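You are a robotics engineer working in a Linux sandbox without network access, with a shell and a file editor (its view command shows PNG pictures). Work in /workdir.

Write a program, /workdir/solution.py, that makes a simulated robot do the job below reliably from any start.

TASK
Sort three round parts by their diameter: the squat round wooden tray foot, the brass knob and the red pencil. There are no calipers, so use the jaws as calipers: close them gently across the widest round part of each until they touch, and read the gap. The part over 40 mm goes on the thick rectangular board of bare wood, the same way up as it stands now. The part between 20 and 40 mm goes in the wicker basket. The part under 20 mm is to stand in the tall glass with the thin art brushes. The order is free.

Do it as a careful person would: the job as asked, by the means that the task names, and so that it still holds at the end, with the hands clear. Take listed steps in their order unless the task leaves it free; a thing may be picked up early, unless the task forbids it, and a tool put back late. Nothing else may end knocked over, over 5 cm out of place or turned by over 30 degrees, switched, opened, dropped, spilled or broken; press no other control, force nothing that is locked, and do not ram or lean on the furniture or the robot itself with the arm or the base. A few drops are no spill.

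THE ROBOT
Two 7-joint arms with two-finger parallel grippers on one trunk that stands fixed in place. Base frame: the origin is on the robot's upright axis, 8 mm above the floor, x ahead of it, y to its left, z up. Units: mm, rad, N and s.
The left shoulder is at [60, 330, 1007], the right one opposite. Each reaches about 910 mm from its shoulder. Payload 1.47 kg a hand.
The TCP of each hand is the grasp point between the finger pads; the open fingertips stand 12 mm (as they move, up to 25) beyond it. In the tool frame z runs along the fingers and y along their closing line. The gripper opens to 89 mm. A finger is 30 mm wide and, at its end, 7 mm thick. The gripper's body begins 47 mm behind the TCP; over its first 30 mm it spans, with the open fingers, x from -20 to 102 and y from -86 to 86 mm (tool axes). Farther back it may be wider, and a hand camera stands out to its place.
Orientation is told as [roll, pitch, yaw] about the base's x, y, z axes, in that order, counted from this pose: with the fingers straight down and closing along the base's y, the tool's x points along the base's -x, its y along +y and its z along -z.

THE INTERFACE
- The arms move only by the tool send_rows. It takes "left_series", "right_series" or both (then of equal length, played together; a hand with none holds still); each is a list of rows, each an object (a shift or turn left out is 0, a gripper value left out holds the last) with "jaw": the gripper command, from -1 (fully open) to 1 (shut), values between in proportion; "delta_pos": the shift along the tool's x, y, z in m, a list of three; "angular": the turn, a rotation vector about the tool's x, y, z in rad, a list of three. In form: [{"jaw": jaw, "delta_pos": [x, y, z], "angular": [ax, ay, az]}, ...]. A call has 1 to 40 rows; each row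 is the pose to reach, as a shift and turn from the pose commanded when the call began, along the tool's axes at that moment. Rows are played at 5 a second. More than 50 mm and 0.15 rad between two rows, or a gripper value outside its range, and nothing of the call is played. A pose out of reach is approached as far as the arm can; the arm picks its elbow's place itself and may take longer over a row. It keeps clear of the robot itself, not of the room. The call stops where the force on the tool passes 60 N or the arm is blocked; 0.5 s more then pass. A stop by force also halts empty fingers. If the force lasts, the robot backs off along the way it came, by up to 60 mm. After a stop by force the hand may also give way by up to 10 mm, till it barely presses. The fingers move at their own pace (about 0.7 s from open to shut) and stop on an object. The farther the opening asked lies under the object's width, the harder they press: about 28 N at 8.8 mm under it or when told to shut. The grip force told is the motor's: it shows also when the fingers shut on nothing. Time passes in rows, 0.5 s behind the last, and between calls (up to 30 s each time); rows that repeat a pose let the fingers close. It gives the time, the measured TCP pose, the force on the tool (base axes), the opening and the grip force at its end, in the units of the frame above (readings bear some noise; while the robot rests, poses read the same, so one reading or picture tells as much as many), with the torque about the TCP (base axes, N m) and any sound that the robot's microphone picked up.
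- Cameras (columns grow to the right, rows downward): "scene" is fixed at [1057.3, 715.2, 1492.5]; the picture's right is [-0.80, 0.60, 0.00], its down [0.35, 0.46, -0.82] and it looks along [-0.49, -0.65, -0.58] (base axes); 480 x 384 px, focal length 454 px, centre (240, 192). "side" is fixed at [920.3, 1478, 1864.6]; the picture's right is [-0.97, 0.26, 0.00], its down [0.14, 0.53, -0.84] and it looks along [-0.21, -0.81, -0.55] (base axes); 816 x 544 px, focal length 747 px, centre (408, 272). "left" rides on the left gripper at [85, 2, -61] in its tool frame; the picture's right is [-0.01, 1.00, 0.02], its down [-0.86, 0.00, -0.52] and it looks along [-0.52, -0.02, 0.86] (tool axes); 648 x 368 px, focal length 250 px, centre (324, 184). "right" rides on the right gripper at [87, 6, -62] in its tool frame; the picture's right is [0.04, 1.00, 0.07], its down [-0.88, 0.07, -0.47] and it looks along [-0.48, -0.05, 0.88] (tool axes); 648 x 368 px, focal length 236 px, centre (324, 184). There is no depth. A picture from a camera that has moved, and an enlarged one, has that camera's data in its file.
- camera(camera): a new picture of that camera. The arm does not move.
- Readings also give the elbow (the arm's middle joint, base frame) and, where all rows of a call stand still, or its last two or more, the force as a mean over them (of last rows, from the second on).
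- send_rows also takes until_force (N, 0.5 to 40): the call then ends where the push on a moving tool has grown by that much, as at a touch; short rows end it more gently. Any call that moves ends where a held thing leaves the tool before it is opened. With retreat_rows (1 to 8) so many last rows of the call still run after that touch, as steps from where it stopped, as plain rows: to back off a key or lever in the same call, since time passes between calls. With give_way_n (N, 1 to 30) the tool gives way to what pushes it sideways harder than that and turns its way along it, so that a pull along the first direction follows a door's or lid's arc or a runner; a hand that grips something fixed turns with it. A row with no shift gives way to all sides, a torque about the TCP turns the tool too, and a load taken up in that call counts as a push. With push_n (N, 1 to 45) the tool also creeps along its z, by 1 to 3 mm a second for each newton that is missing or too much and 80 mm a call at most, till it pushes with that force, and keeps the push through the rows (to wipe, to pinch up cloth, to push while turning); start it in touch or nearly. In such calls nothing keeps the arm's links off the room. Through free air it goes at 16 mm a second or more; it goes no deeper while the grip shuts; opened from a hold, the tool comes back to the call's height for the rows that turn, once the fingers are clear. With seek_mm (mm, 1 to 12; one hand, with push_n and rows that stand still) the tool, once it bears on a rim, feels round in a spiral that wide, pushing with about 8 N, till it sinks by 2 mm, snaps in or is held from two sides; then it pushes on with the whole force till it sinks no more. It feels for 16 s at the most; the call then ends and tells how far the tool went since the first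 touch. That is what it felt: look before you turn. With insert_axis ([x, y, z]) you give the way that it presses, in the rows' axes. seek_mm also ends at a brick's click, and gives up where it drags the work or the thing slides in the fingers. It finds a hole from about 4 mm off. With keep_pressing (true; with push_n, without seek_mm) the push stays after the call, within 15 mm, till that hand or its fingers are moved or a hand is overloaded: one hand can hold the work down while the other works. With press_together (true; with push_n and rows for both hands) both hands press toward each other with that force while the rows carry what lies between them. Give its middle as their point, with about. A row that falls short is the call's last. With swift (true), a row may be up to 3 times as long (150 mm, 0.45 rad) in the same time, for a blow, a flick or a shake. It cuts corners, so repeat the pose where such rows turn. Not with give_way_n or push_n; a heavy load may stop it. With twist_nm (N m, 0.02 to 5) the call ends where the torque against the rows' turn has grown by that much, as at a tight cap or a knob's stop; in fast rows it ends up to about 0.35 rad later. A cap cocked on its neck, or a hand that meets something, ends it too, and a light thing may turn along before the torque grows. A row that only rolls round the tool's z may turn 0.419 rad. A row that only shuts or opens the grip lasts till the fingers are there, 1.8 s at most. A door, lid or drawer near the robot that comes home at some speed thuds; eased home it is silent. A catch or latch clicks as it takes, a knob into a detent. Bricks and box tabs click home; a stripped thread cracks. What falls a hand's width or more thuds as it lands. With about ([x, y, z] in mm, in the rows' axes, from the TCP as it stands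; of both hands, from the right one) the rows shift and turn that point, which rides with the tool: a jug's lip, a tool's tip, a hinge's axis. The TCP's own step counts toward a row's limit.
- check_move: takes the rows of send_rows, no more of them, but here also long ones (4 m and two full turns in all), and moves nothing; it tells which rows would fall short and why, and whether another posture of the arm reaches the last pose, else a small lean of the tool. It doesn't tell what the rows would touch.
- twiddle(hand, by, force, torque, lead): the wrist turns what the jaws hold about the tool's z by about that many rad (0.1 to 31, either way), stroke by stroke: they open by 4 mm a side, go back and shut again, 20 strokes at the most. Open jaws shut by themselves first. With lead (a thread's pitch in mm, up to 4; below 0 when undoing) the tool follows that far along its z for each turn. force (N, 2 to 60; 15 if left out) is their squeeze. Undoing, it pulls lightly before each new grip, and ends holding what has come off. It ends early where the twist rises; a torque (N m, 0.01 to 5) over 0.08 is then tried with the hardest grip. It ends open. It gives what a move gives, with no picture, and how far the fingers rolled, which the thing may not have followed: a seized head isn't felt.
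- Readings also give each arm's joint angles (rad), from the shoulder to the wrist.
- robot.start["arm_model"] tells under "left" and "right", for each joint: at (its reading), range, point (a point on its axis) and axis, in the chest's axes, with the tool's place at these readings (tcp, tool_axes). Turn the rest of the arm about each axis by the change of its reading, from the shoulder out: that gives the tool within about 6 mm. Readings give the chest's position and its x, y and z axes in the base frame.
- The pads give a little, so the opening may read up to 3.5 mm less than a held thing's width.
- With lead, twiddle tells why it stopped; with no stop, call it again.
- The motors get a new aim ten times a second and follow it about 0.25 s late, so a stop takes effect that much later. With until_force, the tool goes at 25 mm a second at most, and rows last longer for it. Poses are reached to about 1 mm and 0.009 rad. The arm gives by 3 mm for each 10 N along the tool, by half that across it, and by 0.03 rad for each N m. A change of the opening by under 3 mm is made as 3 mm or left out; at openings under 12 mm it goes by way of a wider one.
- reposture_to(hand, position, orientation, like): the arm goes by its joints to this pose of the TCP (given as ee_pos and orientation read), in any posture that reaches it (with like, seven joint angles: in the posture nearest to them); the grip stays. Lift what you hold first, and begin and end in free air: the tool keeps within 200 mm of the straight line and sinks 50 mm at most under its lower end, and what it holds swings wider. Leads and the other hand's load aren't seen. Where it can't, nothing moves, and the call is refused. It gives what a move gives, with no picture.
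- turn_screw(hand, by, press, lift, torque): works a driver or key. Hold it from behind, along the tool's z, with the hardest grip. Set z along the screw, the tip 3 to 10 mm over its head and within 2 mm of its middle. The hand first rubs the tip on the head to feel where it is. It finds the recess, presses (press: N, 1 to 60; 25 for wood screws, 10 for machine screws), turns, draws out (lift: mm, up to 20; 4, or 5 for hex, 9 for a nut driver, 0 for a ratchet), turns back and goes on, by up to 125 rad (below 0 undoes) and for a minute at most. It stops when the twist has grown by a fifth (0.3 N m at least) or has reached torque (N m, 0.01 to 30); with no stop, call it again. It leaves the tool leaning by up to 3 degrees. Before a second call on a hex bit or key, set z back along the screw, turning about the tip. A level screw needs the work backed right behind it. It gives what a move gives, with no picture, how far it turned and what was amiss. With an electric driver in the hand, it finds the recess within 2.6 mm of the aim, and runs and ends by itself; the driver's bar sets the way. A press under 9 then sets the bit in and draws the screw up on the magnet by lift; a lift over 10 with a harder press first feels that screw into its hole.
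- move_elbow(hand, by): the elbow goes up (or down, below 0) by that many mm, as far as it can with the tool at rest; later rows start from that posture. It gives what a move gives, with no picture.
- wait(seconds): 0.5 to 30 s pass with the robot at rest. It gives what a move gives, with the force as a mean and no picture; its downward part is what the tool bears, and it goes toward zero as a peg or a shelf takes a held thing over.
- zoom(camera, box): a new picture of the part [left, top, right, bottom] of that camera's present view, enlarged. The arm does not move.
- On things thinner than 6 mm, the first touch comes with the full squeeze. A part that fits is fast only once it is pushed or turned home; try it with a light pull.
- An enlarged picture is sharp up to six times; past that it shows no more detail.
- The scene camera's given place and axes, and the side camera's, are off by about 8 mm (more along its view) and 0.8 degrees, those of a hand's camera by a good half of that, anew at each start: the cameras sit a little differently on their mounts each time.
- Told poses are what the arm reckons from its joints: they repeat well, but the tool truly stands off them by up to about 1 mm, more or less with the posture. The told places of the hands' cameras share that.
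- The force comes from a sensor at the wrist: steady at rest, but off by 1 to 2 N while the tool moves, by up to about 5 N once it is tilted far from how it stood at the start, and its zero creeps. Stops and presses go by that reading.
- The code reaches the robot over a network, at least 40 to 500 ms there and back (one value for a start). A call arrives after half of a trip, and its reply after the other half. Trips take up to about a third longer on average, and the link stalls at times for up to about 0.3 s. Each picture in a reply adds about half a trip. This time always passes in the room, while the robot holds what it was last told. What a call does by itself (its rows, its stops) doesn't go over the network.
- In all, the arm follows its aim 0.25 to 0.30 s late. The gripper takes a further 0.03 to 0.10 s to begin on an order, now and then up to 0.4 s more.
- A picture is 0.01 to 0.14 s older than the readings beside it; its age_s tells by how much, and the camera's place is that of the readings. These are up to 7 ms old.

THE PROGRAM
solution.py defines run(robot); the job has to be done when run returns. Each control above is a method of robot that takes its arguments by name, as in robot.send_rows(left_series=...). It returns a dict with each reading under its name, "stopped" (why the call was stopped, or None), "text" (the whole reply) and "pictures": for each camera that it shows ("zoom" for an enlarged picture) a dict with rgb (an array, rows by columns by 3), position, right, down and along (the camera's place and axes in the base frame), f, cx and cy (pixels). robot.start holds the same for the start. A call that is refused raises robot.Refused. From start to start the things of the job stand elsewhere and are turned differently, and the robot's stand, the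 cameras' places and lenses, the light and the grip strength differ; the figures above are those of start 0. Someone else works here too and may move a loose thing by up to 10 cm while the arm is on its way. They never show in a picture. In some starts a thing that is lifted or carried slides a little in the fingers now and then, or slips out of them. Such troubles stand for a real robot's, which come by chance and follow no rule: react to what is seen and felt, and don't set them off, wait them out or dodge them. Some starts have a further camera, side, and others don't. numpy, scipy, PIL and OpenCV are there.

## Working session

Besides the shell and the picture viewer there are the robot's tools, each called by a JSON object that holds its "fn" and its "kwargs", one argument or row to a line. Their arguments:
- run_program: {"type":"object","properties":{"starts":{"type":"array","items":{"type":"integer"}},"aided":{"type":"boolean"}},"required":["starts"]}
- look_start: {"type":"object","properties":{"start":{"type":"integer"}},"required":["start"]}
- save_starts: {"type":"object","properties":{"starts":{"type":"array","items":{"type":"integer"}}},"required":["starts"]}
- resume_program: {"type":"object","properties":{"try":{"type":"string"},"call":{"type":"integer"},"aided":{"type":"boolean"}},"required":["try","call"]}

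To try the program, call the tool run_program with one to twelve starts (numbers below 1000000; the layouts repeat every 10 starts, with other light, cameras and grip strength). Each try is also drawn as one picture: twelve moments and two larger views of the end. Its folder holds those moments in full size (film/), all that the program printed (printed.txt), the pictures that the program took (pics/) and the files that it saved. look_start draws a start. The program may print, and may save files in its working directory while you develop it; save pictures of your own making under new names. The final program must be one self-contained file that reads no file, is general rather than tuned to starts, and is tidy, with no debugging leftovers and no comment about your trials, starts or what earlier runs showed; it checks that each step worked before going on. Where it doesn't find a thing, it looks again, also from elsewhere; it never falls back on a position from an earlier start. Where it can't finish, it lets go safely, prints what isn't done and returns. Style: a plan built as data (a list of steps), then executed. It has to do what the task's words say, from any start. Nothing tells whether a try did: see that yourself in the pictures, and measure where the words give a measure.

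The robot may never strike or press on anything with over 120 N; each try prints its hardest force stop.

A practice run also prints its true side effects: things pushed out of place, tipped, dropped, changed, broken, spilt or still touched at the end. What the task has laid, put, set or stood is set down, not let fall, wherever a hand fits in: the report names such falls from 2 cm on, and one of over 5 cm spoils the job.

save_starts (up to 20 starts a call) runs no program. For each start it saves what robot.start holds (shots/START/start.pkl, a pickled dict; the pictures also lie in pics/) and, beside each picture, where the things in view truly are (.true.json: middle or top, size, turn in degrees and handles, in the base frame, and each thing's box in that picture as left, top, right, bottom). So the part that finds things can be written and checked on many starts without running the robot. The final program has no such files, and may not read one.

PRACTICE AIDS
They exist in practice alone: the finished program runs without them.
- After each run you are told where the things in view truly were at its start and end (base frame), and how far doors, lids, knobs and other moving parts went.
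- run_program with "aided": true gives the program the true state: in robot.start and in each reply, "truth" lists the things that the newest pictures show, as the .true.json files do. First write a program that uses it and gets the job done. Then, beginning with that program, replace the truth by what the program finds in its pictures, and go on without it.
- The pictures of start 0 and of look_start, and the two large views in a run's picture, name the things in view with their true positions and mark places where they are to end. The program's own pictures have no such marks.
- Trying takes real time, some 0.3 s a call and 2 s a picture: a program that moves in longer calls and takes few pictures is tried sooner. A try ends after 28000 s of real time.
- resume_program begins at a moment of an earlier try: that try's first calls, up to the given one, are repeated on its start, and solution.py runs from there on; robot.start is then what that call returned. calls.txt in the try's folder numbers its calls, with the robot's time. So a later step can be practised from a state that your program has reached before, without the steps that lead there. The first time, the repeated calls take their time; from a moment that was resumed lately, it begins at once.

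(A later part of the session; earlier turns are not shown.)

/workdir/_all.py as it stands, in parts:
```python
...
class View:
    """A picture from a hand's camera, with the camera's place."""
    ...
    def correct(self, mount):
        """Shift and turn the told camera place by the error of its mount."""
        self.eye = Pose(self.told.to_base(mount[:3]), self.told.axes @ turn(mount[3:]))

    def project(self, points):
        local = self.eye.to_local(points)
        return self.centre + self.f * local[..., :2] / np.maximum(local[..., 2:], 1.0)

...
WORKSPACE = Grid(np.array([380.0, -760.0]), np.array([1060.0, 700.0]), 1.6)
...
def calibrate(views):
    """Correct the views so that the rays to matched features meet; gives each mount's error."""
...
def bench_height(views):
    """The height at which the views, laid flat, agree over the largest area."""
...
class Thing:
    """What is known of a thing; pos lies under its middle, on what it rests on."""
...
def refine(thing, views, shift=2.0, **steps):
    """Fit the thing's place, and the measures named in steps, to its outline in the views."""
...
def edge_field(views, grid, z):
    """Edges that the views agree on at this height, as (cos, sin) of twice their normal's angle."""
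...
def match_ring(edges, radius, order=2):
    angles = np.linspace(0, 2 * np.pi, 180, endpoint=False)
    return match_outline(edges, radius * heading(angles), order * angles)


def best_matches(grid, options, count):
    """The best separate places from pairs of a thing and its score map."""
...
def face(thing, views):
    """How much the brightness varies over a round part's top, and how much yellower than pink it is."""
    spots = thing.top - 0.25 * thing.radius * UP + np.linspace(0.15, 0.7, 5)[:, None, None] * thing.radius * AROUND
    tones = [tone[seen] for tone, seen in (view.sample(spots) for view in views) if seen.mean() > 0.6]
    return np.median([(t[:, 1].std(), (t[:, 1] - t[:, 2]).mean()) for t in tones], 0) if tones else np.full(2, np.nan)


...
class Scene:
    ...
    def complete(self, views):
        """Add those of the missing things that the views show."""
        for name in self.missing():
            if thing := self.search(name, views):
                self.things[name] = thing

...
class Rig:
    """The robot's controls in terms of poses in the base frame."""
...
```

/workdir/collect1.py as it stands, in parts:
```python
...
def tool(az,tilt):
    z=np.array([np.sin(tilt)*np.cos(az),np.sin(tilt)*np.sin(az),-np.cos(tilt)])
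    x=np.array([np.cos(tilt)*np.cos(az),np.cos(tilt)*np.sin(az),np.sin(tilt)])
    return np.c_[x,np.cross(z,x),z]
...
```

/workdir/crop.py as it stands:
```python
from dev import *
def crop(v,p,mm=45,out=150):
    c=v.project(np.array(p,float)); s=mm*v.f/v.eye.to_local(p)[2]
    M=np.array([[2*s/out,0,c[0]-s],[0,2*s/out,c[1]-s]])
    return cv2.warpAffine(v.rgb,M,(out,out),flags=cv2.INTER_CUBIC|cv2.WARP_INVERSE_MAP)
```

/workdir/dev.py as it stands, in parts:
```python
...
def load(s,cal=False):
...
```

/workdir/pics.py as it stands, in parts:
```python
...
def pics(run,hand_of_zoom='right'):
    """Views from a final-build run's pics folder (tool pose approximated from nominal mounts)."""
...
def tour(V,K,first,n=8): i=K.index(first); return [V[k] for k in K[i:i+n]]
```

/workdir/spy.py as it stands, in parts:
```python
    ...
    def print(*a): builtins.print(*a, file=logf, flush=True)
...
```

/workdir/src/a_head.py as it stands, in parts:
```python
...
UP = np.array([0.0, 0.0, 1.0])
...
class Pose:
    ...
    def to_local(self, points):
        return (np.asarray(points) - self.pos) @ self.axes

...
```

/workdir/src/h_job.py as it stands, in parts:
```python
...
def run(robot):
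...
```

{"fn": "run_program", "kwargs": {
  "starts": [12070,13171,14272,15373,16474,17575,18676,19777,20878,21979]
}}

```text
start 12070: the program ran to its end; ended at 393 s after 167 calls; force stops 0; side effects: none; picture: runs/021_start12070/film.png
truly, at the start (base frame, mm): wooden tray foot middle [629.0, 223.0, 795.0], turned -133.0 degrees; sample board middle [802.0, 234.0, 791.0], turned -86.0 degrees; spare drawer knob middle [560.0, 122.0, 796.0], turned -33.0 degrees; wicker basket middle [708.0, -203.0, 830.0], turned -176.0 degrees; pencil middle [547.0, 388.0, 786.0], turned 94.0 degrees; tall glass middle [669.0, 144.0, 853.0], turned -107.0 degrees; art brush middle [669.0, 124.0, 902.0], turned -89.0 degrees; art brush middle [686.0, 152.0, 900.0], turned -13.0 degrees
truly, at the end (base frame, mm): wooden tray foot middle [802.0, 234.0, 813.0], turned -144.0 degrees; sample board middle [802.0, 234.0, 791.0], turned -86.0 degrees; spare drawer knob middle [710.0, -203.0, 804.0], turned -63.0 degrees; wicker basket middle [708.0, -203.0, 830.0], turned -176.0 degrees; pencil middle [677.0, 146.0, 876.0], turned -179.0 degrees; tall glass middle [669.0, 144.0, 853.0], turned -107.0 degrees
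The foot gauges 45.1 mm, so it goes to the board.
The foot is now at the board.
The knob gauges 28.9 mm, so it goes to the basket.
The knob is now at the basket.
The pencil gauges 7.0 mm, so it goes to the glass.
The pencil is now at the glass.
All three parts are sorted.

start 13171: the program ran to its end; ended at 428 s after 195 calls; force stops 0; side effects: none; picture: runs/021_start13171/film.png
truly, at the start (base frame, mm): wooden tray foot middle [552.0, 27.0, 810.0], turned -101.0 degrees; sample board middle [799.0, 21.0, 806.0], turned -96.0 degrees; spare drawer knob middle [577.0, 86.0, 811.0], turned -139.0 degrees; wicker basket middle [611.0, -417.0, 846.0], turned -88.0 degrees; pencil middle [706.0, 141.0, 801.0], turned -85.0 degrees; tall glass middle [602.0, -166.0, 876.0], turned 145.0 degrees; art brush middle [580.0, -171.0, 930.0], turned -165.0 degrees; art brush middle [581.0, -159.0, 930.0], turned 163.0 degrees; art brush middle [591.0, -186.0, 930.0], turned -116.0 degrees; art brush middle [604.0, -186.0, 928.0], turned -121.0 degrees
truly, at the end (base frame, mm): wooden tray foot middle [801.0, 23.0, 828.0], turned -15.0 degrees; sample board middle [799.0, 21.0, 806.0], turned -96.0 degrees; spare drawer knob middle [613.0, -418.0, 818.0], turned 161.0 degrees; wicker basket middle [611.0, -417.0, 846.0], turned -88.0 degrees; pencil middle [612.0, -172.0, 898.0], turned 78.0 degrees; tall glass middle [602.0, -166.0, 876.0], turned 145.0 degrees
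The foot gauges 45.6 mm, so it goes to the board.
The foot is now at the board.
The knob gauges 32.6 mm, so it goes to the basket.
The knob is now at the basket.
Trouble at step 'gauge': the jaws met nothing
The pencil is now at the bench.
The pencil gauges 8.2 mm, so it goes to the glass.
The pencil is now at the glass.
All three parts are sorted.

start 14272: the program ran to its end; ended at 519 s after 204 calls; force stops 0; side effects: none; picture: runs/021_start14272/film.png
truly, at the start (base frame, mm): wooden tray foot middle [516.0, -83.0, 804.0], turned -105.0 degrees; sample board middle [762.0, 69.0, 800.0], turned -94.0 degrees; spare drawer knob middle [523.0, 74.0, 805.0], turned -40.0 degrees; wicker basket middle [580.0, -378.0, 838.0], turned -82.0 degrees; pencil middle [725.0, 226.0, 795.0], turned -1.0 degrees; tall glass middle [642.0, 107.0, 871.0], turned -68.0 degrees; art brush middle [651.0, 126.0, 924.0], turned 26.0 degrees; art brush middle [656.0, 90.0, 926.0], turned -50.0 degrees; art brush middle [662.0, 119.0, 926.0], turned 30.0 degrees; art brush middle [664.0, 100.0, 926.0], turned -18.0 degrees
truly, at the end (base frame, mm): wooden tray foot middle [761.0, 69.0, 822.0], turned -93.0 degrees; sample board middle [762.0, 69.0, 800.0], turned -94.0 degrees; spare drawer knob middle [579.0, -378.0, 812.0], turned -85.0 degrees; wicker basket middle [580.0, -378.0, 838.0], turned -82.0 degrees; pencil middle [637.0, 116.0, 894.0], turned -125.0 degrees; tall glass middle [642.0, 107.0, 871.0], turned -68.0 degrees
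The foot gauges 45.6 mm, so it goes to the board.
The foot is now at the board.
Trouble at step 'gauge': the jaws met nothing
The knob is now at the bench.
The pencil gauges 8.0 mm, so it goes to the glass.
The pencil is now at the glass.
The knob gauges 29.6 mm, so it goes to the basket.
The knob is now at the basket.
All three parts are sorted.

start 15373: the program ran to its end; ended at 1324 s after 648 calls; force stops 0; side effects: none; picture: runs/021_start15373/film.png
truly, at the start (base frame, mm): wooden tray foot middle [558.0, 94.0, 797.0], turned 29.0 degrees; sample board middle [780.0, 102.0, 793.0], turned -89.0 degrees; spare drawer knob middle [642.0, 29.0, 798.0], turned -165.0 degrees; wicker basket middle [677.0, -346.0, 827.0], turned 87.0 degrees; pencil middle [539.0, 326.0, 788.0], turned 109.0 degrees; tall glass middle [659.0, 145.0, 860.0], turned -43.0 degrees; art brush middle [659.0, 165.0, 910.0], turned 51.0 degrees; art brush middle [672.0, 163.0, 912.0], turned 55.0 degrees
truly, at the end (base frame, mm): wooden tray foot middle [558.0, 94.0, 797.0], turned 29.0 degrees; sample board middle [780.0, 102.0, 793.0], turned -89.0 degrees; spare drawer knob middle [679.0, -348.0, 805.0], turned 165.0 degrees; wicker basket middle [677.0, -346.0, 827.0], turned 87.0 degrees; pencil middle [648.0, 141.0, 885.0], turned 109.0 degrees; tall glass middle [659.0, 145.0, 860.0], turned -43.0 degrees
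Trouble at step 'approach': the foot is nowhere to be seen
The foot is not to be seen.
The knob gauges 30.4 mm, so it goes to the basket.
The knob is now at the basket.
Trouble at step 'approach': no hand has a clear way to bring the pencil to the glass
The pencil is now at the bench.
Trouble at step 'approach': the foot is nowhere to be seen
The foot is not to be seen.
Trouble at step 'approach': no hand has a clear way to bring the pencil to the glass
The pencil is now at the bench.
Trouble at step 'approach': the foot is nowhere to be seen
The foot is not to be seen.
Trouble at step 'straddle': the pencil is not to be seen where it was
The pencil is now at the bench.
Trouble at step 'approach': the foot is nowhere to be seen
The foot is not to be seen.
Trouble at step 'approach': no hand has a clear way to bring the pencil to the glass
The pencil is now at the bench.
Trouble at step 'approach': the foot is nowhere to be seen
The foot is not to be seen.
The pencil gauges 7.6 mm, so it goes to the glass.
The pencil is now at the bench.
Trouble at step 'approach': the foot is nowhere to be seen
The foot is not to be seen.
The pencil is now at the glass.
Trouble at step 'approach': the foot is nowhere to be seen
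The foot is not to be seen.
Trouble at step 'approach': the foot is nowhere to be seen
The foot is not to be seen.
Trouble at step 'approach': the foot is nowhere to be seen
The foot is not to be seen.
Trouble at step 'approach': the foot is nowhere to be seen
The foot is not to be seen.
Trouble at step 'approach': the foot is nowhere to be seen
The foot is not to be seen.
Trouble at step 'approach': the foot is nowhere to be seen
The foot is not to be seen.
Not done: sorting the foot.

start 16474: the program ran to its end; ended at 336 s after 156 calls; force stops 0; side effects: none; picture: runs/021_start16474/film.png
truly, at the start (base frame, mm): wooden tray foot middle [543.0, 33.0, 809.0], turned 151.0 degrees; sample board middle [768.0, 221.0, 805.0], turned -84.0 degrees; spare drawer knob middle [570.0, 199.0, 809.0], turned 160.0 degrees; wicker basket middle [695.0, -365.0, 842.0], turned -48.0 degrees; pencil middle [566.0, 325.0, 800.0], turned -14.0 degrees; tall glass middle [652.0, -47.0, 871.0], turned -180.0 degrees; art brush middle [632.0, -54.0, 923.0], turned -161.0 degrees; art brush middle [638.0, -64.0, 923.0], turned -130.0 degrees; art brush middle [655.0, -69.0, 923.0], turned -83.0 degrees; art brush middle [666.0, -62.0, 921.0], turned -86.0 degrees
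truly, at the end (base frame, mm): wooden tray foot middle [767.0, 222.0, 827.0], turned 157.0 degrees; sample board middle [768.0, 221.0, 805.0], turned -84.0 degrees; spare drawer knob middle [695.0, -364.0, 816.0], turned 115.0 degrees; wicker basket middle [695.0, -365.0, 842.0], turned -48.0 degrees; pencil middle [650.0, -60.0, 894.0], turned 76.0 degrees; tall glass middle [652.0, -47.0, 871.0], turned -180.0 degrees; ink pad middle [796.0, 454.0, 804.0], turned -126.0 degrees
The foot gauges 45.6 mm, so it goes to the board.
The foot is now at the board.
The knob gauges 31.2 mm, so it goes to the basket.
The knob is now at the basket.
The pencil gauges 7.6 mm, so it goes to the glass.
The pencil is now at the glass.
All three parts are sorted.

start 17575: the program ran to its end; ended at 714 s after 333 calls; force stops 0; side effects: none; picture: runs/021_start17575/film.png
truly, at the start (base frame, mm): wooden tray foot middle [526.0, 41.0, 802.0], turned 6.0 degrees; sample board middle [774.0, 79.0, 798.0], turned -91.0 degrees; spare drawer knob middle [531.0, 141.0, 802.0], turned -166.0 degrees; wicker basket middle [660.0, -320.0, 833.0], turned -91.0 degrees; pencil middle [606.0, 303.0, 793.0], turned 26.0 degrees; tall glass middle [555.0, -105.0, 864.0], turned 174.0 degrees; art brush middle [534.0, -109.0, 915.0], turned -168.0 degrees; art brush middle [539.0, -120.0, 915.0], turned -136.0 degrees; art brush middle [556.0, -127.0, 915.0], turned -88.0 degrees; art brush middle [567.0, -121.0, 913.0], turned -91.0 degrees
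truly, at the end (base frame, mm): wooden tray foot middle [769.0, 78.0, 821.0], turned 50.0 degrees; sample board middle [774.0, 79.0, 798.0], turned -91.0 degrees; spare drawer knob middle [649.0, -338.0, 810.0], turned 127.0 degrees; wicker basket middle [660.0, -320.0, 833.0], turned -91.0 degrees; pencil middle [570.0, -98.0, 888.0], turned -180.0 degrees; tall glass middle [555.0, -105.0, 864.0], turned 174.0 degrees
Trouble at step 'gauge': the jaws met nothing
The foot is now at the bench.
The knob gauges 29.3 mm, so it goes to the basket.
Trouble at step 'carry': stopped in row 9 (right hand): the held thing left the tool; the commanded pose is now the measured one
The knob is now at the bench.
The pencil gauges 7.7 mm, so it goes to the glass.
Trouble at step 'carry': stopped in row 13 (right hand): the held thing left the tool; the commanded pose is now the measured one
The pencil is now at the bench.
The foot gauges 45.5 mm, so it goes to the board.
The foot is now at the board.
Trouble at step 'straddle': the knob is not to be seen where it was
The knob is now at the bench.
The pencil is now at the glass.
Trouble at step 'carry': stopped in row 6 (right hand): the held thing left the tool; the commanded pose is now the measured one
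The knob is now at the bench.
Trouble at step 'set_down': stopped in row 31 (right hand): the held thing left the tool; the commanded pose is now the measured one
The knob is now at the basket.
All three parts are sorted.

start 18676: the program ran to its end; ended at 586 s after 233 calls; force stops 0; side effects: none; picture: runs/021_start18676/film.png
truly, at the start (base frame, mm): wooden tray foot middle [595.0, 184.0, 800.0], turned 168.0 degrees; sample board middle [828.0, 89.0, 796.0], turned -96.0 degrees; spare drawer knob middle [676.0, 88.0, 800.0], turned 67.0 degrees; wicker basket middle [642.0, -465.0, 836.0], turned 2.0 degrees; pencil middle [758.0, 355.0, 791.0], turned -168.0 degrees; tall glass middle [577.0, 56.0, 865.0], turned -96.0 degrees; art brush middle [581.0, 34.0, 918.0], turned -78.0 degrees; art brush middle [592.0, 39.0, 918.0], turned -46.0 degrees; art brush middle [593.0, 68.0, 916.0], turned -2.0 degrees; art brush middle [600.0, 56.0, 918.0], turned 2.0 degrees
truly, at the end (base frame, mm): wooden tray foot middle [821.0, 89.0, 818.0], turned -152.0 degrees; sample board middle [828.0, 89.0, 796.0], turned -96.0 degrees; spare drawer knob middle [639.0, -465.0, 808.0], turned 66.0 degrees; wicker basket middle [642.0, -465.0, 836.0], turned 2.0 degrees; pencil middle [577.0, 65.0, 887.0], turned 32.0 degrees; tall glass middle [577.0, 56.0, 865.0], turned -96.0 degrees
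Trouble at step 'gauge': the jaws met nothing
The foot is now at the bench.
The knob gauges 30.4 mm, so it goes to the basket.
The knob is now at the bench.
The pencil gauges 7.6 mm, so it goes to the glass.
The pencil is now at the glass.
The foot gauges 45.6 mm, so it goes to the board.
The foot is now at the board.
The knob is now at the basket.
All three parts are sorted.

start 19777: the program ran to its end; ended at 480 s after 192 calls; force stops 0; side effects: none; picture: runs/021_start19777/film.png
truly, at the start (base frame, mm): wooden tray foot middle [615.0, 125.0, 793.0], turned -170.0 degrees; sample board middle [761.0, 177.0, 789.0], turned -89.0 degrees; spare drawer knob middle [524.0, 196.0, 795.0], turned -98.0 degrees; wicker basket middle [672.0, -302.0, 823.0], turned -174.0 degrees; pencil middle [659.0, 300.0, 784.0], turned 82.0 degrees; tall glass middle [651.0, -8.0, 857.0], turned 74.0 degrees; art brush middle [629.0, -4.0, 909.0], turned 171.0 degrees; art brush middle [633.0, -17.0, 907.0], turned 168.0 degrees; art brush middle [639.0, 11.0, 909.0], turned 124.0 degrees; art brush middle [651.0, 14.0, 909.0], turned 92.0 degrees
truly, at the end (base frame, mm): wooden tray foot middle [762.0, 178.0, 811.0], turned -168.0 degrees; sample board middle [761.0, 177.0, 789.0], turned -89.0 degrees; spare drawer knob middle [673.0, -302.0, 801.0], turned -144.0 degrees; wicker basket middle [672.0, -302.0, 823.0], turned -174.0 degrees; pencil middle [651.0, -22.0, 880.0], turned 57.0 degrees; tall glass middle [651.0, -8.0, 857.0], turned 74.0 degrees
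truly, parts that move: dryer fan turns from 0 (shut) to 360 (open) degrees: 0 at the start, 0 to 0 on the way, 0 at the end
The foot gauges 45.2 mm, so it goes to the board.
The foot is now at the board.
The knob gauges 31.6 mm, so it goes to the basket.
The knob is now at the basket.
The pencil gauges 7.4 mm, so it goes to the glass.
The pencil is now at the bench.
The pencil is now at the glass.
All three parts are sorted.

start 20878: the program ran to its end; ended at 365 s after 147 calls; force stops 0; side effects: none; picture: runs/021_start20878/film.png
truly, at the start (base frame, mm): wooden tray foot middle [656.0, 49.0, 796.0], turned 103.0 degrees; sample board middle [795.0, 235.0, 792.0], turned 83.0 degrees; spare drawer knob middle [569.0, 182.0, 796.0], turned -57.0 degrees; wicker basket middle [727.0, -367.0, 827.0], turned 91.0 degrees; pencil middle [615.0, 253.0, 787.0], turned -11.0 degrees; tall glass middle [579.0, -40.0, 863.0], turned 70.0 degrees; art brush middle [567.0, -20.0, 918.0], turned 121.0 degrees; art brush middle [556.0, -35.0, 918.0], turned 168.0 degrees; art brush middle [580.0, -17.0, 919.0], turned 89.0 degrees; art brush middle [560.0, -48.0, 917.0], turned 164.0 degrees
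truly, at the end (base frame, mm): wooden tray foot middle [794.0, 236.0, 814.0], turned 128.0 degrees; sample board middle [795.0, 235.0, 792.0], turned 83.0 degrees; spare drawer knob middle [728.0, -366.0, 803.0], turned -101.0 degrees; wicker basket middle [727.0, -367.0, 827.0], turned 91.0 degrees; pencil middle [578.0, -45.0, 885.0], turned 55.0 degrees; tall glass middle [579.0, -40.0, 863.0], turned 70.0 degrees
The foot gauges 45.6 mm, so it goes to the board.
The foot is now at the board.
The knob gauges 29.6 mm, so it goes to the basket.
The knob is now at the basket.
The pencil gauges 8.4 mm, so it goes to the glass.
The pencil is now at the glass.
All three parts are sorted.

start 21979: the program ran to its end; ended at 506 s after 209 calls; force stops 0; side effects: none; picture: runs/021_start21979/film.png
truly, at the start (base frame, mm): wooden tray foot middle [736.0, 50.0, 798.0], turned -84.0 degrees; sample board middle [838.0, 36.0, 794.0], turned -97.0 degrees; spare drawer knob middle [669.0, 143.0, 799.0], turned -151.0 degrees; wicker basket middle [634.0, -461.0, 830.0], turned -21.0 degrees; pencil middle [688.0, 265.0, 789.0], turned 0.0 degrees; tall glass middle [692.0, -97.0, 865.0], turned -161.0 degrees
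truly, at the end (base frame, mm): wooden tray foot middle [818.0, 46.0, 816.0], turned -89.0 degrees; sample board middle [838.0, 36.0, 794.0], turned -97.0 degrees; spare drawer knob middle [634.0, -458.0, 806.0], turned 180.0 degrees; wicker basket middle [634.0, -461.0, 830.0], turned -21.0 degrees; pencil middle [684.0, -95.0, 887.0], turned 45.0 degrees; tall glass middle [692.0, -97.0, 865.0], turned -161.0 degrees
Trouble at step 'gauge': the jaws met nothing
The foot is now at the bench.
The knob gauges 29.2 mm, so it goes to the basket.
The knob is now at the basket.
The pencil gauges 7.9 mm, so it goes to the glass.
The pencil is now at the glass.
The foot gauges 45.7 mm, so it goes to the board.
The foot is now at the board.
All three parts are sorted.
```

```bash
cd /workdir && cat pics.py; ls runs/021_start15373 runs/021_start15373/pics | head -40; sed -n 363,417p solution.py; head -c 3000 runs/021_start21979/calls.txt
```

```text
from crop import *
import json,os
def pics(run,hand_of_zoom='right'):
    """Views from a final-build run's pics folder (tool pose approximated from nominal mounts)."""
    NOM={'left':([85,2,-61],[-0.01,1,0.02],[-0.86,0,-0.52],[-0.52,-0.02,0.86]),'right':([86,3,-62],[0.0,1,0.0],[-0.87,0,-0.5],[-0.5,0,0.87])}
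    V={}
    for f in sorted(glob.glob('/workdir/runs/%s/pics/*.json'%run)):
        n,c=os.path.basename(f)[:-5].split('_')
        if c in('scene','side'): continue
        h=last if c=='zoom' else c; last=h
        p=json.load(open(f)); p['rgb']=cv2.imread(f[:-4]+'png')[...,::-1].copy()
        A=np.c_[p['right'],p['down'],p['along']]@Rotation.from_matrix(np.array(NOM[h][1:]).T).as_matrix().T
        V[n+c[0]]=View(p,h,Pose(p['position']-A@NOM[h][0],A),88.7)
    K=list(V); m=calibrate([V[k] for k in K[:10]])
    for v in V.values(): v.correct(m[v.hand])
    return V,K,bench_height([V[k] for k in K[2:10]])
def tour(V,K,first,n=8): i=K.index(first); return [V[k] for k in K[i:i+n]]
runs/021_start15373:
calls.txt
film
film.png
pics
printed.txt
solution.py

runs/021_start15373/pics:
000_left.json
000_left.png
000_right.json
000_right.png
000_scene.json
000_scene.png
000_side.json
000_side.png
005_left.json
005_left.png
006_right.json
006_right.png
009_left.json
009_left.png
010_right.json
010_right.png
012_left.json
012_left.png
013_right.json
013_right.png
016_left.json
016_left.png
017_right.json
017_right.png
020_left.json
020_left.png
021_right.json
021_right.png
023_left.json
023_left.png
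024_right.json
    kernels = np.zeros((2, 2 * half + 1, 2 * half + 1), np.float32)
    for kernel, part in zip(kernels, (np.cos, np.sin)):
        np.add.at(kernel, tuple(np.round(offsets[:, :2] + half).astype(int).T), part(angles) / len(angles))
    return sum(cv2.filter2D(e, -1, k, borderType=cv2.BORDER_CONSTANT) for e, k in zip(edges, kernels))


def match_ring(edges, radius, order=2):
    angles = np.linspace(0, 2 * np.pi, 180, endpoint=False)
    return match_outline(edges, radius * heading(angles), order * angles)


def best_matches(grid, options, count):
    """The best separate places from pairs of a thing and its score map."""
    things, best, which = [], -np.inf, 0
    for thing, scores in options:
        which, best = np.where(scores > best, len(things), which), np.maximum(scores, best)
        things.append(thing)
    peaks = np.argwhere(best == ndimage.maximum_filter(best, int(40 / grid.step)))
    peaks = peaks[np.argsort(-best[tuple(peaks.T)])[:count]]
    return [replace(things[which[i, j]], pos=grid.place((i, j), things[0].pos[2]), score=best[i, j]) for i, j in peaks]


def flat_map(views, points):
    """The median colour of the points over the views, once these are evened out; NaN out of sight."""
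    samples = [view.sample(points) for view in views]
    stack = np.array([np.where(seen[..., None], tone, np.nan) for tone, seen in samples])

    def median(values):
        count = np.isfinite(values).sum(0, keepdims=True)
        return np.take_along_axis(np.sort(values, 0), np.r_[np.maximum(count - 1, 0) // 2, count // 2], 0).mean(0)

    casts = median((stack - median(stack))[:, ::3, ::3].reshape(len(views), -1, 3).swapaxes(0, 1))
    return median(stack - casts[:, None, None])


def face(thing, views):
    """How much the brightness varies over a round part's top, and how much yellower than pink it is."""
    spots = thing.top - 0.25 * thing.radius * UP + np.linspace(0.15, 0.7, 5)[:, None, None] * thing.radius * AROUND
    tones = [tone[seen] for tone, seen in (view.sample(spots) for view in views) if seen.mean() > 0.6]
    return np.median([(t[:, 1].std(), (t[:, 1] - t[:, 2]).mean()) for t in tones], 0) if tones else np.full(2, np.nan)


def plainest(things, least):
    """The thing with the best score, if that is good enough."""
    return max((thing for thing in things if thing.score > least), key=lambda thing: thing.score, default=None)


def find_foot(views, grid, z):
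    edges = edge_field(views, grid, z + 14)
    options = ((Thing("foot", z * UP, r, 1.13 * r), match_ring(edges, r / grid.step)) for r in (21, 22.5, 24, 25.5))
    found = (refine(thing, views, height=2) for thing in best_matches(grid, options, 4))
    return plainest((t for t in found if face(t, views)[0] < 0.14), 0.3)


def yellow_spots(views, grid, z):
1 3.9 s reposture_to
2 8.0 s reposture_to
3 10.3 s send_rows
4 10.7 s camera
5 11.3 s camera
6 14.0 s send_rows
7 14.4 s camera
8 14.9 s camera
9 17.5 s send_rows
10 17.8 s camera
11 18.4 s camera
12 20.9 s send_rows
13 21.3 s camera
14 21.9 s camera
15 45.7 s reposture_to
16 48.8 s reposture_to
17 50.3 s check_move
18 51.8 s send_rows
19 57.3 s send_rows
20 57.7 s camera
21 62.7 s send_rows
22 67.5 s send_rows
23 68.8 s send_rows
24 70.3 s send_rows
25 72.0 s send_rows
26 73.5 s send_rows
27 75.2 s send_rows
28 77.0 s send_rows
29 78.7 s send_rows
30 80.4 s send_rows
31 82.1 s send_rows
32 83.8 s send_rows
33 85.9 s send_rows
34 87.6 s send_rows
35 89.3 s send_rows
36 91.1 s send_rows
37 92.8 s send_rows
38 94.5 s send_rows
39 96.2 s send_rows
40 97.9 s send_rows
41 99.6 s send_rows
42 101.3 s send_rows
43 103.1 s send_rows
44 104.8 s send_rows
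45 106.5 s send_rows
46 112.1 s send_rows
47 116.5 s send_rows
48 118.2 s send_rows
49 120.9 s reposture_to
50 123.6 s reposture_to
51 126.0 s send_rows
52 126.3 s camera
53 126.9 s camera
54 129.7 s send_rows
55 130.0 s camera
56 130.6 s camera
57 133.1 s send_rows
58 133.5 s camera
59 134.1 s camera
60 136.6 s send_rows
61 136.9 s camera
62 137.5 s camera
63 155.6 s reposture_to
64 158.7 s reposture_to
65 161.2 s check_move
66 162.9 s send_rows
67 169.6 s send_rows
68 170.0 s camera
69 174.7 s send_rows
70 178.9 s send_rows
71 180.2 s send_rows
72 181.9 s send_rows
73 183.6 s send_rows
74 185.3 s send_rows
75 187.1 s send_rows
76 189.1 s send_rows
77 190.9 s send_rows
78 192.6 s send_rows
79 194.3 s send_rows
80 196.2 s send_rows
81 197.3 s check_move
82 198.2 s check_move
83 199.2 s check_move
84 207.8 s send_rows
85 208.2 s camera
86 215.9 s send_rows
87 222.4 s send_rows
88 223.9 s send_rows
89 229.4 s send_rows
90 232.0 s send_rows
91 233.9 s send_rows
92 236.5 s reposture_to
93 239.3 s reposture_to
94 241.6 s send_rows
95 241.9 s camera
96 242.5 s camera
97 245.2 s send_rows
98 245.6 s camera
99 246.2 s camera
100 248.7 s send_rows
101 249.1 s camera
102 249.6 s camera
103 252.2 s send_rows
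104 252.5 s camera
105 253.1 s camera
106 270.9 s reposture_to
107 274.0 s reposture_to
108 275.5 s check_move
109 276.4 s check_move
110 278.4 s send_rows
111 282.7 s send_rows
112 283.1 s camera
113 287.8 s send_rows
114 292.6 s send_rows
115 294.3 s send_rows
116 296.2 s send_rows
117 298.0 s send_rows
118 299.7 s send_rows
119 301.2 s send_rows
120 302.7 s send_rows
121 304.6 s send_rows
122 306.6 s send_rows
123 307.5 s check_move
124 308.3 s check_move
125 309.2 s check_move
126 310.0 s check_move
127 310.9 s check_move
128 311.7 s check_move
129 312.6 s check_move
130 313.4 s check_move
131 314.4 s check_move
132 315.2 s check_move
133 316.1 s check_move
134 317.1 s check_move
135 317.9 s check_move
136 325.7 s send_rows
137 326.1 s camera
138 329.2 s send_rows
139 329.6 s camera
140 330.1 s zoom
141 335.8 s send_rows
142 341.2 s send_rows
143 343.9 s send_rows
144 345.4 s send_rows
145 348.7 s send_rows
```

View /workdir/runs/021_start15373/film.png

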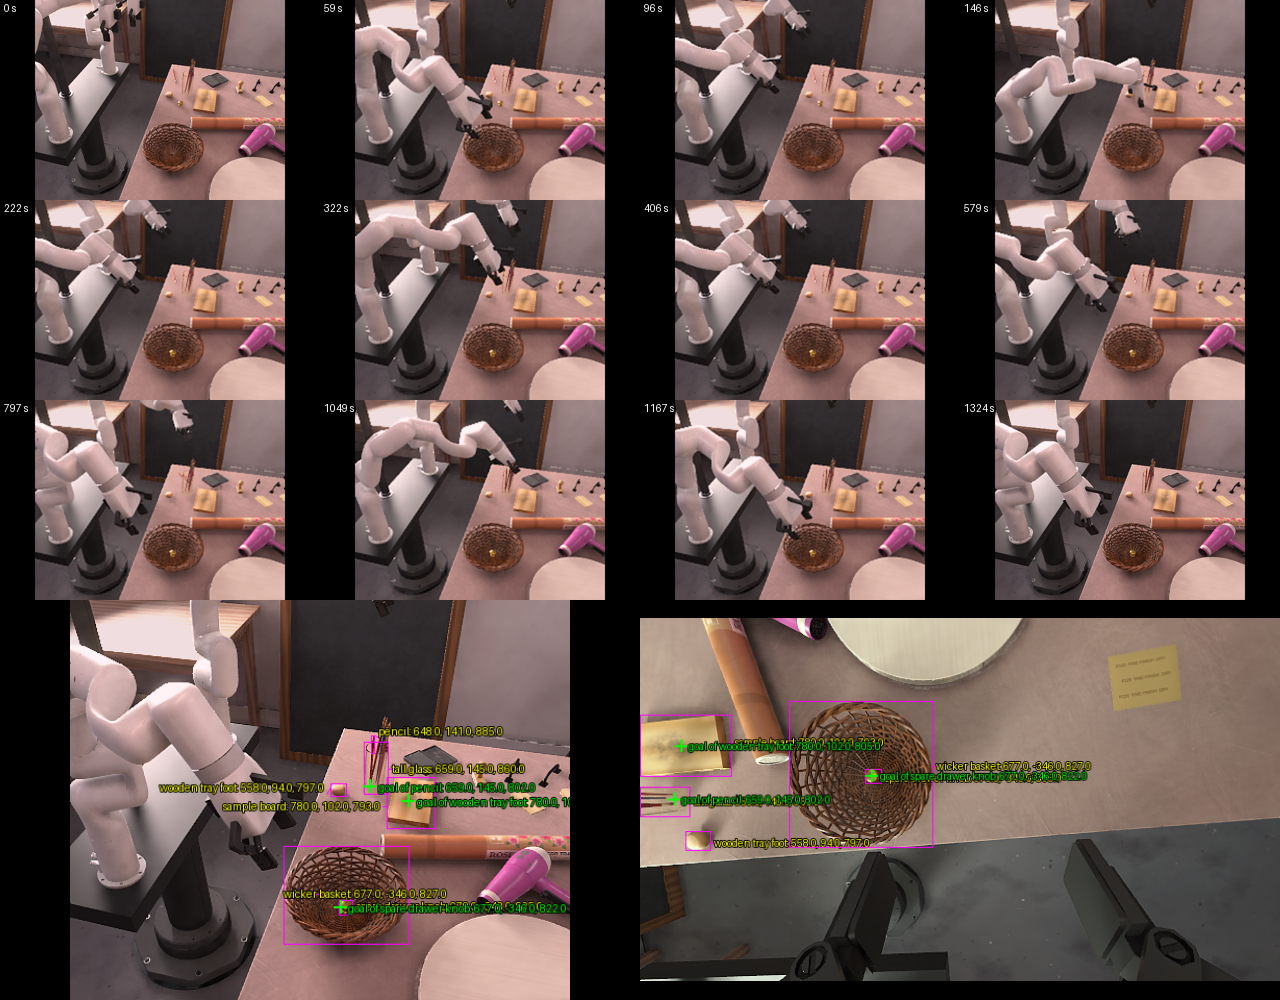

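```bash
cd /workdir && cat crop.py | head -30; cat > t30.py <<'E'
from pics import *
V,K,z=pics('021_start15373'); print(z,K[:30])
for first in ('005l','020l'):
    views=tour(V,K,first)
    grid=WORKSPACE
    edges = edge_field(views, grid, z + 14)
    options = ((Thing("foot", z * UP, r, 1.13 * r), match_ring(edges, r / grid.step)) for r in (21, 22.5, 24, 25.5))
    for t0 in best_matches(grid, options, 6):
        t=refine(t0, views, height=2); print(first,t.pos.round(),t.radius,round(t.height,1),round(t0.score,2),round(t.score,2),face(t,views).round(3))
ims=[]
for v in tour(V,K,'005l')+tour(V,K,'020l'):
    p=v.project(np.array([558,94,800.])).astype(int)
    im=cv2.getRectSubPix(v.rgb,(70,70),(float(p[0]),float(p[1]))); ims.append(cv2.resize(im,(210,210),interpolation=cv2.INTER_CUBIC))
cv2.imwrite('o_foot15373.png',np.vstack([np.hstack(ims[i:i+4]) for i in range(0,16,4)])[...,::-1])
E
python t30.py
```

```text
from dev import *
def crop(v,p,mm=45,out=150):
    c=v.project(np.array(p,float)); s=mm*v.f/v.eye.to_local(p)[2]
    M=np.array([[2*s/out,0,c[0]-s],[0,2*s/out,c[1]-s]])
    return cv2.warpAffine(v.rgb,M,(out,out),flags=cv2.INTER_CUBIC|cv2.WARP_INVERSE_MAP)
785.0 ['000l', '000r', '005l', '006r', '009l', '010r', '012l', '013r', '016l', '017r', '020l', '021r', '023l', '024r', '027l', '028r', '030l', '031r', '039l', '041r', '043l', '044r', '047l', '048r', '050l', '051r', '054l', '055r', '057l', '058r']
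005l [555.  96. 785.] 21 24.4 0.76 0.48 [0.09 0.17]
005l [638.  29. 785.] 21 27.1 0.39 0.14 [0.19 0.45]
005l [823. 296. 785.] 22.5 25.7 0.32 0.25 [0.04 0.01]
005l [814. 183. 785.] 25.5 28.4 0.32 0.03 [0.06 0.28]
005l [589.  65. 785.] 21 23.1 0.31 -0.09 [0.08 0.04]
005l [768.  90. 785.] 22.5 26.2 0.3 -0.09 [0.08 0.28]
020l [559.  94. 785.] 24 26.3 0.59 0.4 [0.17 0.19]
020l [482. 396. 785.] 21 26.2 0.34 0.19 [0.11 0.05]
020l [590.  70. 785.] 21 27.5 0.32 -0.08 [0.09 0.12]
020l [823. 298. 785.] 22.5 26.4 0.32 0.21 [0.04 0.01]
020l [813. 181. 785.] 25.5 29.9 0.31 0.04 [0.05 0.28]
020l [641.  35. 785.] 21 25.2 0.31 0.05 [0.2  0.48]
```

{"fn": "save_starts", "kwargs": {
  "starts": [15373,13171,14272,17575,18676,21979,12070,16474,19777,20878]
}}

```text
shots/15373: start.pkl, pics/000_scene.true.json, pics/000_right.true.json, pics/000_left.true.json, pics/000_side.true.json
shots/13171: start.pkl, pics/000_scene.true.json, pics/000_right.true.json, pics/000_left.true.json, pics/000_side.true.json
shots/14272: start.pkl, pics/000_scene.true.json, pics/000_right.true.json, pics/000_left.true.json, pics/000_side.true.json
shots/17575: start.pkl, pics/000_scene.true.json, pics/000_right.true.json, pics/000_left.true.json, pics/000_side.true.json
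shots/18676: start.pkl, pics/000_scene.true.json, pics/000_right.true.json, pics/000_left.true.json, pics/000_side.true.json
shots/21979: start.pkl, pics/000_scene.true.json, pics/000_right.true.json, pics/000_left.true.json, pics/000_side.true.json
shots/12070: start.pkl, pics/000_scene.true.json, pics/000_right.true.json, pics/000_left.true.json, pics/000_side.true.json
shots/16474: start.pkl, pics/000_scene.true.json, pics/000_right.true.json, pics/000_left.true.json, pics/000_side.true.json
shots/19777: start.pkl, pics/000_scene.true.json, pics/000_right.true.json, pics/000_left.true.json, pics/000_side.true.json
shots/20878: start.pkl, pics/000_scene.true.json, pics/000_right.true.json, pics/000_left.true.json, pics/000_side.true.json
```

View /workdir/o_foot15373.png

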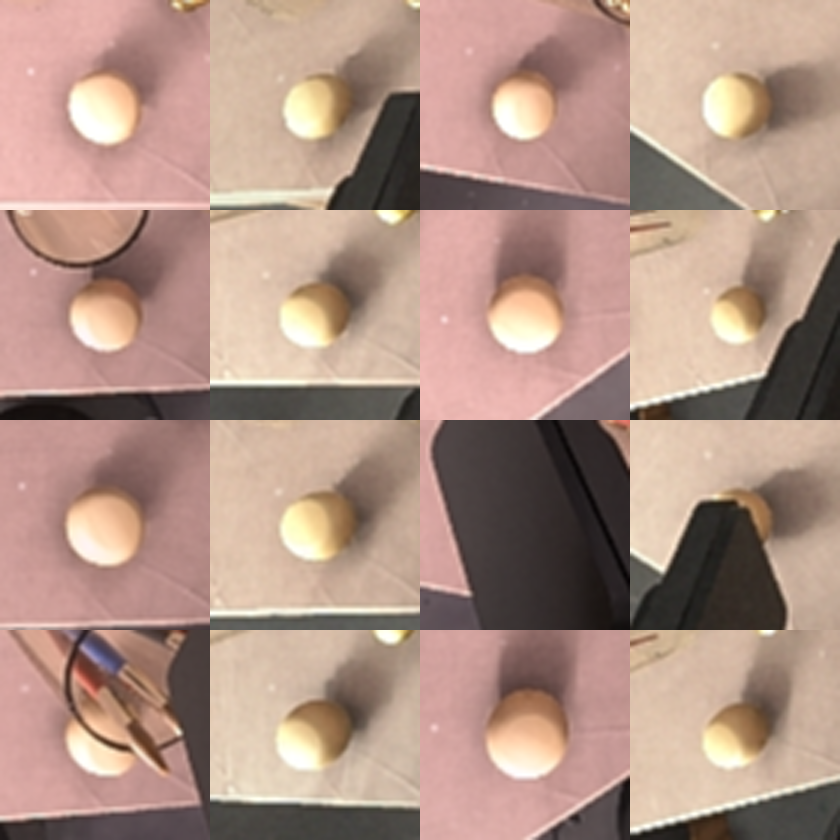

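```bash
cd /workdir && cat dev.py; head -45 runs/021_start15373/calls.txt; cat runs/021_start15373/pics/005_left.json
```

```text
import pickle,glob,re,time,sys
def build(upto='z'):
    return ''.join(open(f).read() for f in sorted(glob.glob('/workdir/src/*.py')) if f.split('/')[-1][0]<=upto)
exec(compile(build(),'/workdir/_all.py','exec')); open('/workdir/_all.py','w').write(build())
STARTS=sorted(int(re.findall(r's(\d+)\.pkl',f)[0]) for f in glob.glob('/workdir/data/s*.pkl'))
SHORT={'wooden tray foot':'foot','sample board':'board','spare drawer knob':'knob','wicker basket':'basket','pencil':'pencil','tall glass':'glass'}
def load(s,cal=False):
    P=pickle.load(open(f'/workdir/data/s{s}.pkl','rb'))
    V=[View(v,v['hand'],Pose(*v['pose']),88.7) for v in P['views']]
    T={SHORT[t['name']]:t for t in P['truth'] if t['name'] in SHORT}
    T['brush']=[t for t in P['truth'] if 'brush' in t['name']]
    T['z']=T['board']['foot_top_z'][0]
    T['zooms']={SHORT[k]:View(v,'left',Pose(*v['pose']),88.7) for k,v in P['zooms'].items()}
    T['start']=P['start']
    if cal:
        m,z=pickle.load(open(f'/workdir/data/cal{s}.pkl','rb'))
        for v in V+list(T['zooms'].values()): v.correct(m[v.hand])
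        T['zest']=z
    return V,T
def tile(ims,cols,name='/workdir/v/a.png',scale=1):
    ims=[np.dstack([i]*3) if i.ndim==2 else i for i in ims]
    h=max(i.shape[0] for i in ims); w=max(i.shape[1] for i in ims)
    ims=[cv2.copyMakeBorder(np.ascontiguousarray(np.clip(i,0,255).astype('u1')),0,h-i.shape[0]+2,0,w-i.shape[1]+2,0) for i in ims]
    ims+=[ims[0]*0]*(-len(ims)%cols)
    M=np.vstack([np.hstack(ims[i:i+cols]) for i in range(0,len(ims),cols)])
    cv2.imwrite(name,cv2.resize(M,None,fx=scale,fy=scale,interpolation=cv2.INTER_AREA)[...,::-1])
def col(t): return np.exp(t)-16
np.set_printoptions(precision=2,suppress=True,linewidth=200)
def rundir(r): return '/workdir/runs/'+r if '_' in r else sorted(glob.glob('/workdir/runs/*_start%s'%r[1:]))[-1]
def shots(r):
    P=pickle.load(open(rundir(r)+'/shots.pkl','rb')); S=P['shots']; last={s['hand']:s['mount'] for s in S}
    V=[]
    for s in S:
        v=View(s['picture'],s['hand'],Pose(*s['tool']),s['opening'],last[s['hand']]); v.call=s['call']; v.opening=s['opening']
        tr=s['truth'] or []; tr=tr if isinstance(tr,list) else tr['things']
        v.truth={SHORT[t['name']]:t for t in tr if t['name'] in SHORT}; V.append(v)
    return V,P
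dbg=lambda *a:None
1 4.0 s reposture_to
2 8.0 s reposture_to
3 10.2 s send_rows
4 10.4 s camera
5 10.8 s camera
6 13.3 s send_rows
7 13.5 s camera
8 13.9 s camera
9 16.2 s send_rows
10 16.5 s camera
11 16.8 s camera
12 19.1 s send_rows
13 19.4 s camera
14 19.7 s camera
15 41.6 s send_rows
16 41.9 s camera
17 42.2 s camera
18 45.1 s send_rows
19 45.3 s camera
20 45.7 s camera
21 48.4 s send_rows
22 48.6 s camera
23 49.0 s camera
24 51.9 s send_rows
25 52.1 s camera
26 52.5 s camera
27 59.3 s reposture_to
28 62.2 s reposture_to
29 64.8 s reposture_to
30 67.5 s reposture_to
31 69.7 s send_rows
32 69.9 s camera
33 70.2 s camera
34 72.8 s send_rows
35 73.0 s camera
36 73.4 s camera
37 75.8 s send_rows
38 76.1 s camera
39 76.4 s camera
40 78.8 s send_rows
41 79.0 s camera
42 79.4 s camera
43 95.6 s send_rows
44 95.8 s camera
45 96.2 s camera
{"position": [430.7, 220.0, 1259.5], "right": [0.0027, -0.9891, 0.1475], "down": [-0.8818, -0.0719, -0.4661], "along": [0.4716, -0.1288, -0.8724], "f": 255.5, "cx": 324.0, "cy": 184.0, "age_s": 0.019}
```

```bash
cd /workdir && cat > pics2.py <<'E'
from crop import *
import json,os
class Fake:
    def __init__(s,start): s.start=start
def pics(run):
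    """Exact views of a final-build run (needs shots/START/start.pkl)."""
    st=pickle.load(open('/workdir/shots/%s/start.pkl'%run.split('start')[1],'rb'))
    rig=Rig(Fake(st)); V={}
    for f in sorted(glob.glob('/workdir/runs/%s/pics/*.json'%run)):
        n,c=os.path.basename(f)[:-5].split('_')
        if c in('scene','side'): continue
        h=last if c=='zoom' else c; last=h
        p=json.load(open(f)); p['rgb']=cv2.imread(f[:-4]+'png')[...,::-1].copy()
        F=rig.first_views[h]
        A=np.c_[p['right'],p['down'],p['along']]@F.told.axes.T@F.tool.axes
        V[n+c[0]]=View(p,h,Pose(p['position']-A@F.tool.to_local(F.told.pos),A),88.7)
    K=list(V); m=calibrate([V[k] for k in K[2:10]+K[:2]])
    for v in V.values(): v.correct(m[v.hand])
    return V,K,bench_height([V[k] for k in K[2:10]]),m,rig
def tour(V,K,first,n=8): i=K.index(first); return [V[k] for k in K[i:i+n]]
E
cat > t30.py <<'E'
from pics2 import *
V,K,z,m,rig=pics('021_start15373'); print(z,m,K)
for first in K[2:60:8]:
    views=tour(V,K,first)
    grid=WORKSPACE
    edges = edge_field(views, grid, z + 14)
    options = ((Thing("foot", z * UP, r, 1.13 * r), match_ring(edges, r / grid.step)) for r in (21, 22.5, 24, 25.5))
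    for t0 in best_matches(grid, options, 2):
        t=refine(t0, views, height=2); print(first,t.pos.round(),t.radius,round(t.height,1),round(t0.score,2),round(t.score,2),face(t,views).round(3))
sc=Scene(z); sc.complete(tour(V,K,K[2])); 
for t in sc.things.values(): print(t)
E
python t30.py
```

```text
785.0 {'left': array([-2.03, -0.8 ,  0.3 , -0.01, -0.  ,  0.  ]), 'right': array([ 3.85,  1.18, -1.43,  0.01,  0.  , -0.  ])} ['000l', '000r', '005l', '006r', '009l', '010r', '012l', '013r', '016l', '017r', '020l', '021r', '023l', '024r', '027l', '028r', '030l', '031r', '039l', '041r', '043l', '044r', '047l', '048r', '050l', '051r', '054l', '055r', '057l', '058r', '061l', '062r', '064l', '065r', '073r', '099r', '111l', '112r', '115l', '116r', '118l', '119r', '121l', '122r', '125l', '126r', '128l', '129r', '131l', '132r', '134l', '135r', '143l', '144r', '146l', '147r', '149l', '150r', '153l', '154r', '157l', '158r', '160l', '161r', '163l', '164r', '166l', '167r', '174l', '175r', '177l', '178r', '181l', '182r', '184l', '185r', '188l', '189r', '191l', '192r', '194l', '195r', '197l', '198r', '206l', '207r', '209l', '210r', '212l', '213r', '215l', '216r', '219l', '220r', '222l', '223r', '225l', '226r', '228l', '229r', '236l', '237r', '239l', '240r', '242l', '243r', '245l', '246r', '249l', '250r', '252l', '253r', '255l', '256r', '258l', '259r', '268l', '275l', '276r', '279l', '280r', '282l', '283r', '285l', '286r', '288l', '289r', '291l', '292r', '295l', '296r', '298l', '299r', '305l', '306r', '308l', '309r', '311l', '312r', '315l', '316r', '318l', '319r', '321l', '322r', '324l', '325r', '327l', '328r', '335l', '336r', '338l', '339r', '341l', '342r', '344l', '346r', '348l', '349r', '351l', '352r', '354l', '355r', '357l', '358r', '365l', '366r', '368l', '369r', '371l', '372r',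 '374l', '375r', '378l', '379r', '381l', '382r', '384l', '385r', '387l', '388r', '397l', '421l', '422r', '424l', '425r', '427l', '428r', '430l', '431r', '433l', '434r', '436l', '437r', '440l', '441r', '443l', '444r', '450l', '451r', '453l', '454r', '456l', '457r', '459l', '460r', '463l', '464r', '466l', '467r', '469l', '470r', '472l', '473r', '479l', '489l', '491r', '492z', '503l', '504r', '506l', '507r', '509l', '510r', '512l', '513r', '516l', '517r', '519l', '520r', '522l', '523r', '525l', '526r', '532l', '533r', '535l', '536r', '538l', '539r', '541l', '542r', '544l', '545r', '548l', '549r', '551l', '552r', '554l', '555r', '561l', '562r', '564l', '565r', '567l', '568r', '570l', '571r', '573l', '574r', '576l', '577r', '580l', '581r', '583l', '584r', '590l', '591r', '593l', '594r', '596l', '597r', '599l', '600r', '602l', '603r', '605l', '606r', '608l', '609r', '611l', '612r', '619l', '620r', '622l', '623r', '625l', '626r', '628l', '629r', '631l', '632r', '634l', '635r', '637l', '638r', '640l', '641r', '648l', '649r', '651l', '652r', '654l', '655r', '657l', '658r', '660l', '661r', '663l', '664r', '666l', '667r', '669l', '670r', '676l', '677r', '679l', '680r', '682l', '683r', '685l', '686r', '689l', '690r', '692l', '693r', '695l', '696r', '698l', '699r']
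005l [558.  94. 785.] 24 26.2 0.7 0.5 [0.16 0.22]
005l [638.  29. 785.] 21 27.0 0.38 0.14 [0.19 0.46]
020l [559.  94. 785.] 24 27.0 0.64 0.46 [0.19 0.23]
020l [482. 396. 785.] 21 26.6 0.33 0.18 [0.12 0.05]
039l [558.  94. 785.] 24 26.4 0.69 0.47 [0.16 0.22]
039l [637.  27. 785.] 21 27.6 0.38 0.2 [0.2  0.45]
054l [559.  94. 785.] 24 26.6 0.64 0.47 [0.19 0.22]
054l [644.  34. 785.] 21 31.2 0.33 0.05 [0.2  0.41]
073r [558.  95. 785.] 22.5 24.5 0.68 0.44 [0.13 0.25]
073r [748. 182. 785.] 21 23.7 0.31 0.09 [0.02 0.27]
121l [558.  95. 785.] 22.5 24.8 0.61 0.46 [0.16 0.23]
121l [816. 298. 785.] 22.5 29.0 0.31 0.22 [0.04 0.01]
134l [558.  94. 785.] 24 26.3 0.7 0.48 [0.16 0.22]
134l [978. 246. 785.] 21 22.1 0.32 0.2 [0.17 0.31]
153l [558.  94. 785.] 24 26.2 0.62 0.48 [0.17 0.23]
153l [812. 287. 785.] 25.5 30.5 0.32 0.19 [0.04 0.01]
Thing(name='board', pos=array([778.85, 102.14, 785.  ]), radius=np.float64(60.69624880784596), height=np.float64(17.13320924666619), length=np.float64(200.23790201210232), yaw=np.float64(1.5889601154545017), pitch=0.0, score=np.float64(0.6322687853617893))
Thing(name='basket', pos=array([ 678.52, -347.59,  785.  ]), radius=np.float64(141.87132276664818), height=np.float64(80.50293768862014), length=0.0, yaw=0.0, pitch=0.0, score=np.float64(0.8232352371173974))
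Thing(name='glass', pos=array([659.4, 144.5, 785. ]), radius=np.float64(31.32241813725964), height=np.float64(150.56571857430848), length=0.0, yaw=0.0, pitch=0.0, score=np.float64(0.5386224352207231))
Thing(name='knob', pos=array([642.44,  28.68, 785.  ]), radius=np.float64(15.943976345234589), height=np.float64(28.802375414378936), length=0.0, yaw=0.0, pitch=0.0, score=np.float64(0.5750953422418821))
Thing(name='pencil', pos=array([542.08, 320.56, 785.  ]), radius=4, height=np.float64(14.514413072141679), length=np.float64(160.25641025641025), yaw=np.float64(1.9082167953318085), pitch=np.float64(0.057376930368633304), score=np.float32(0.25898698))
```

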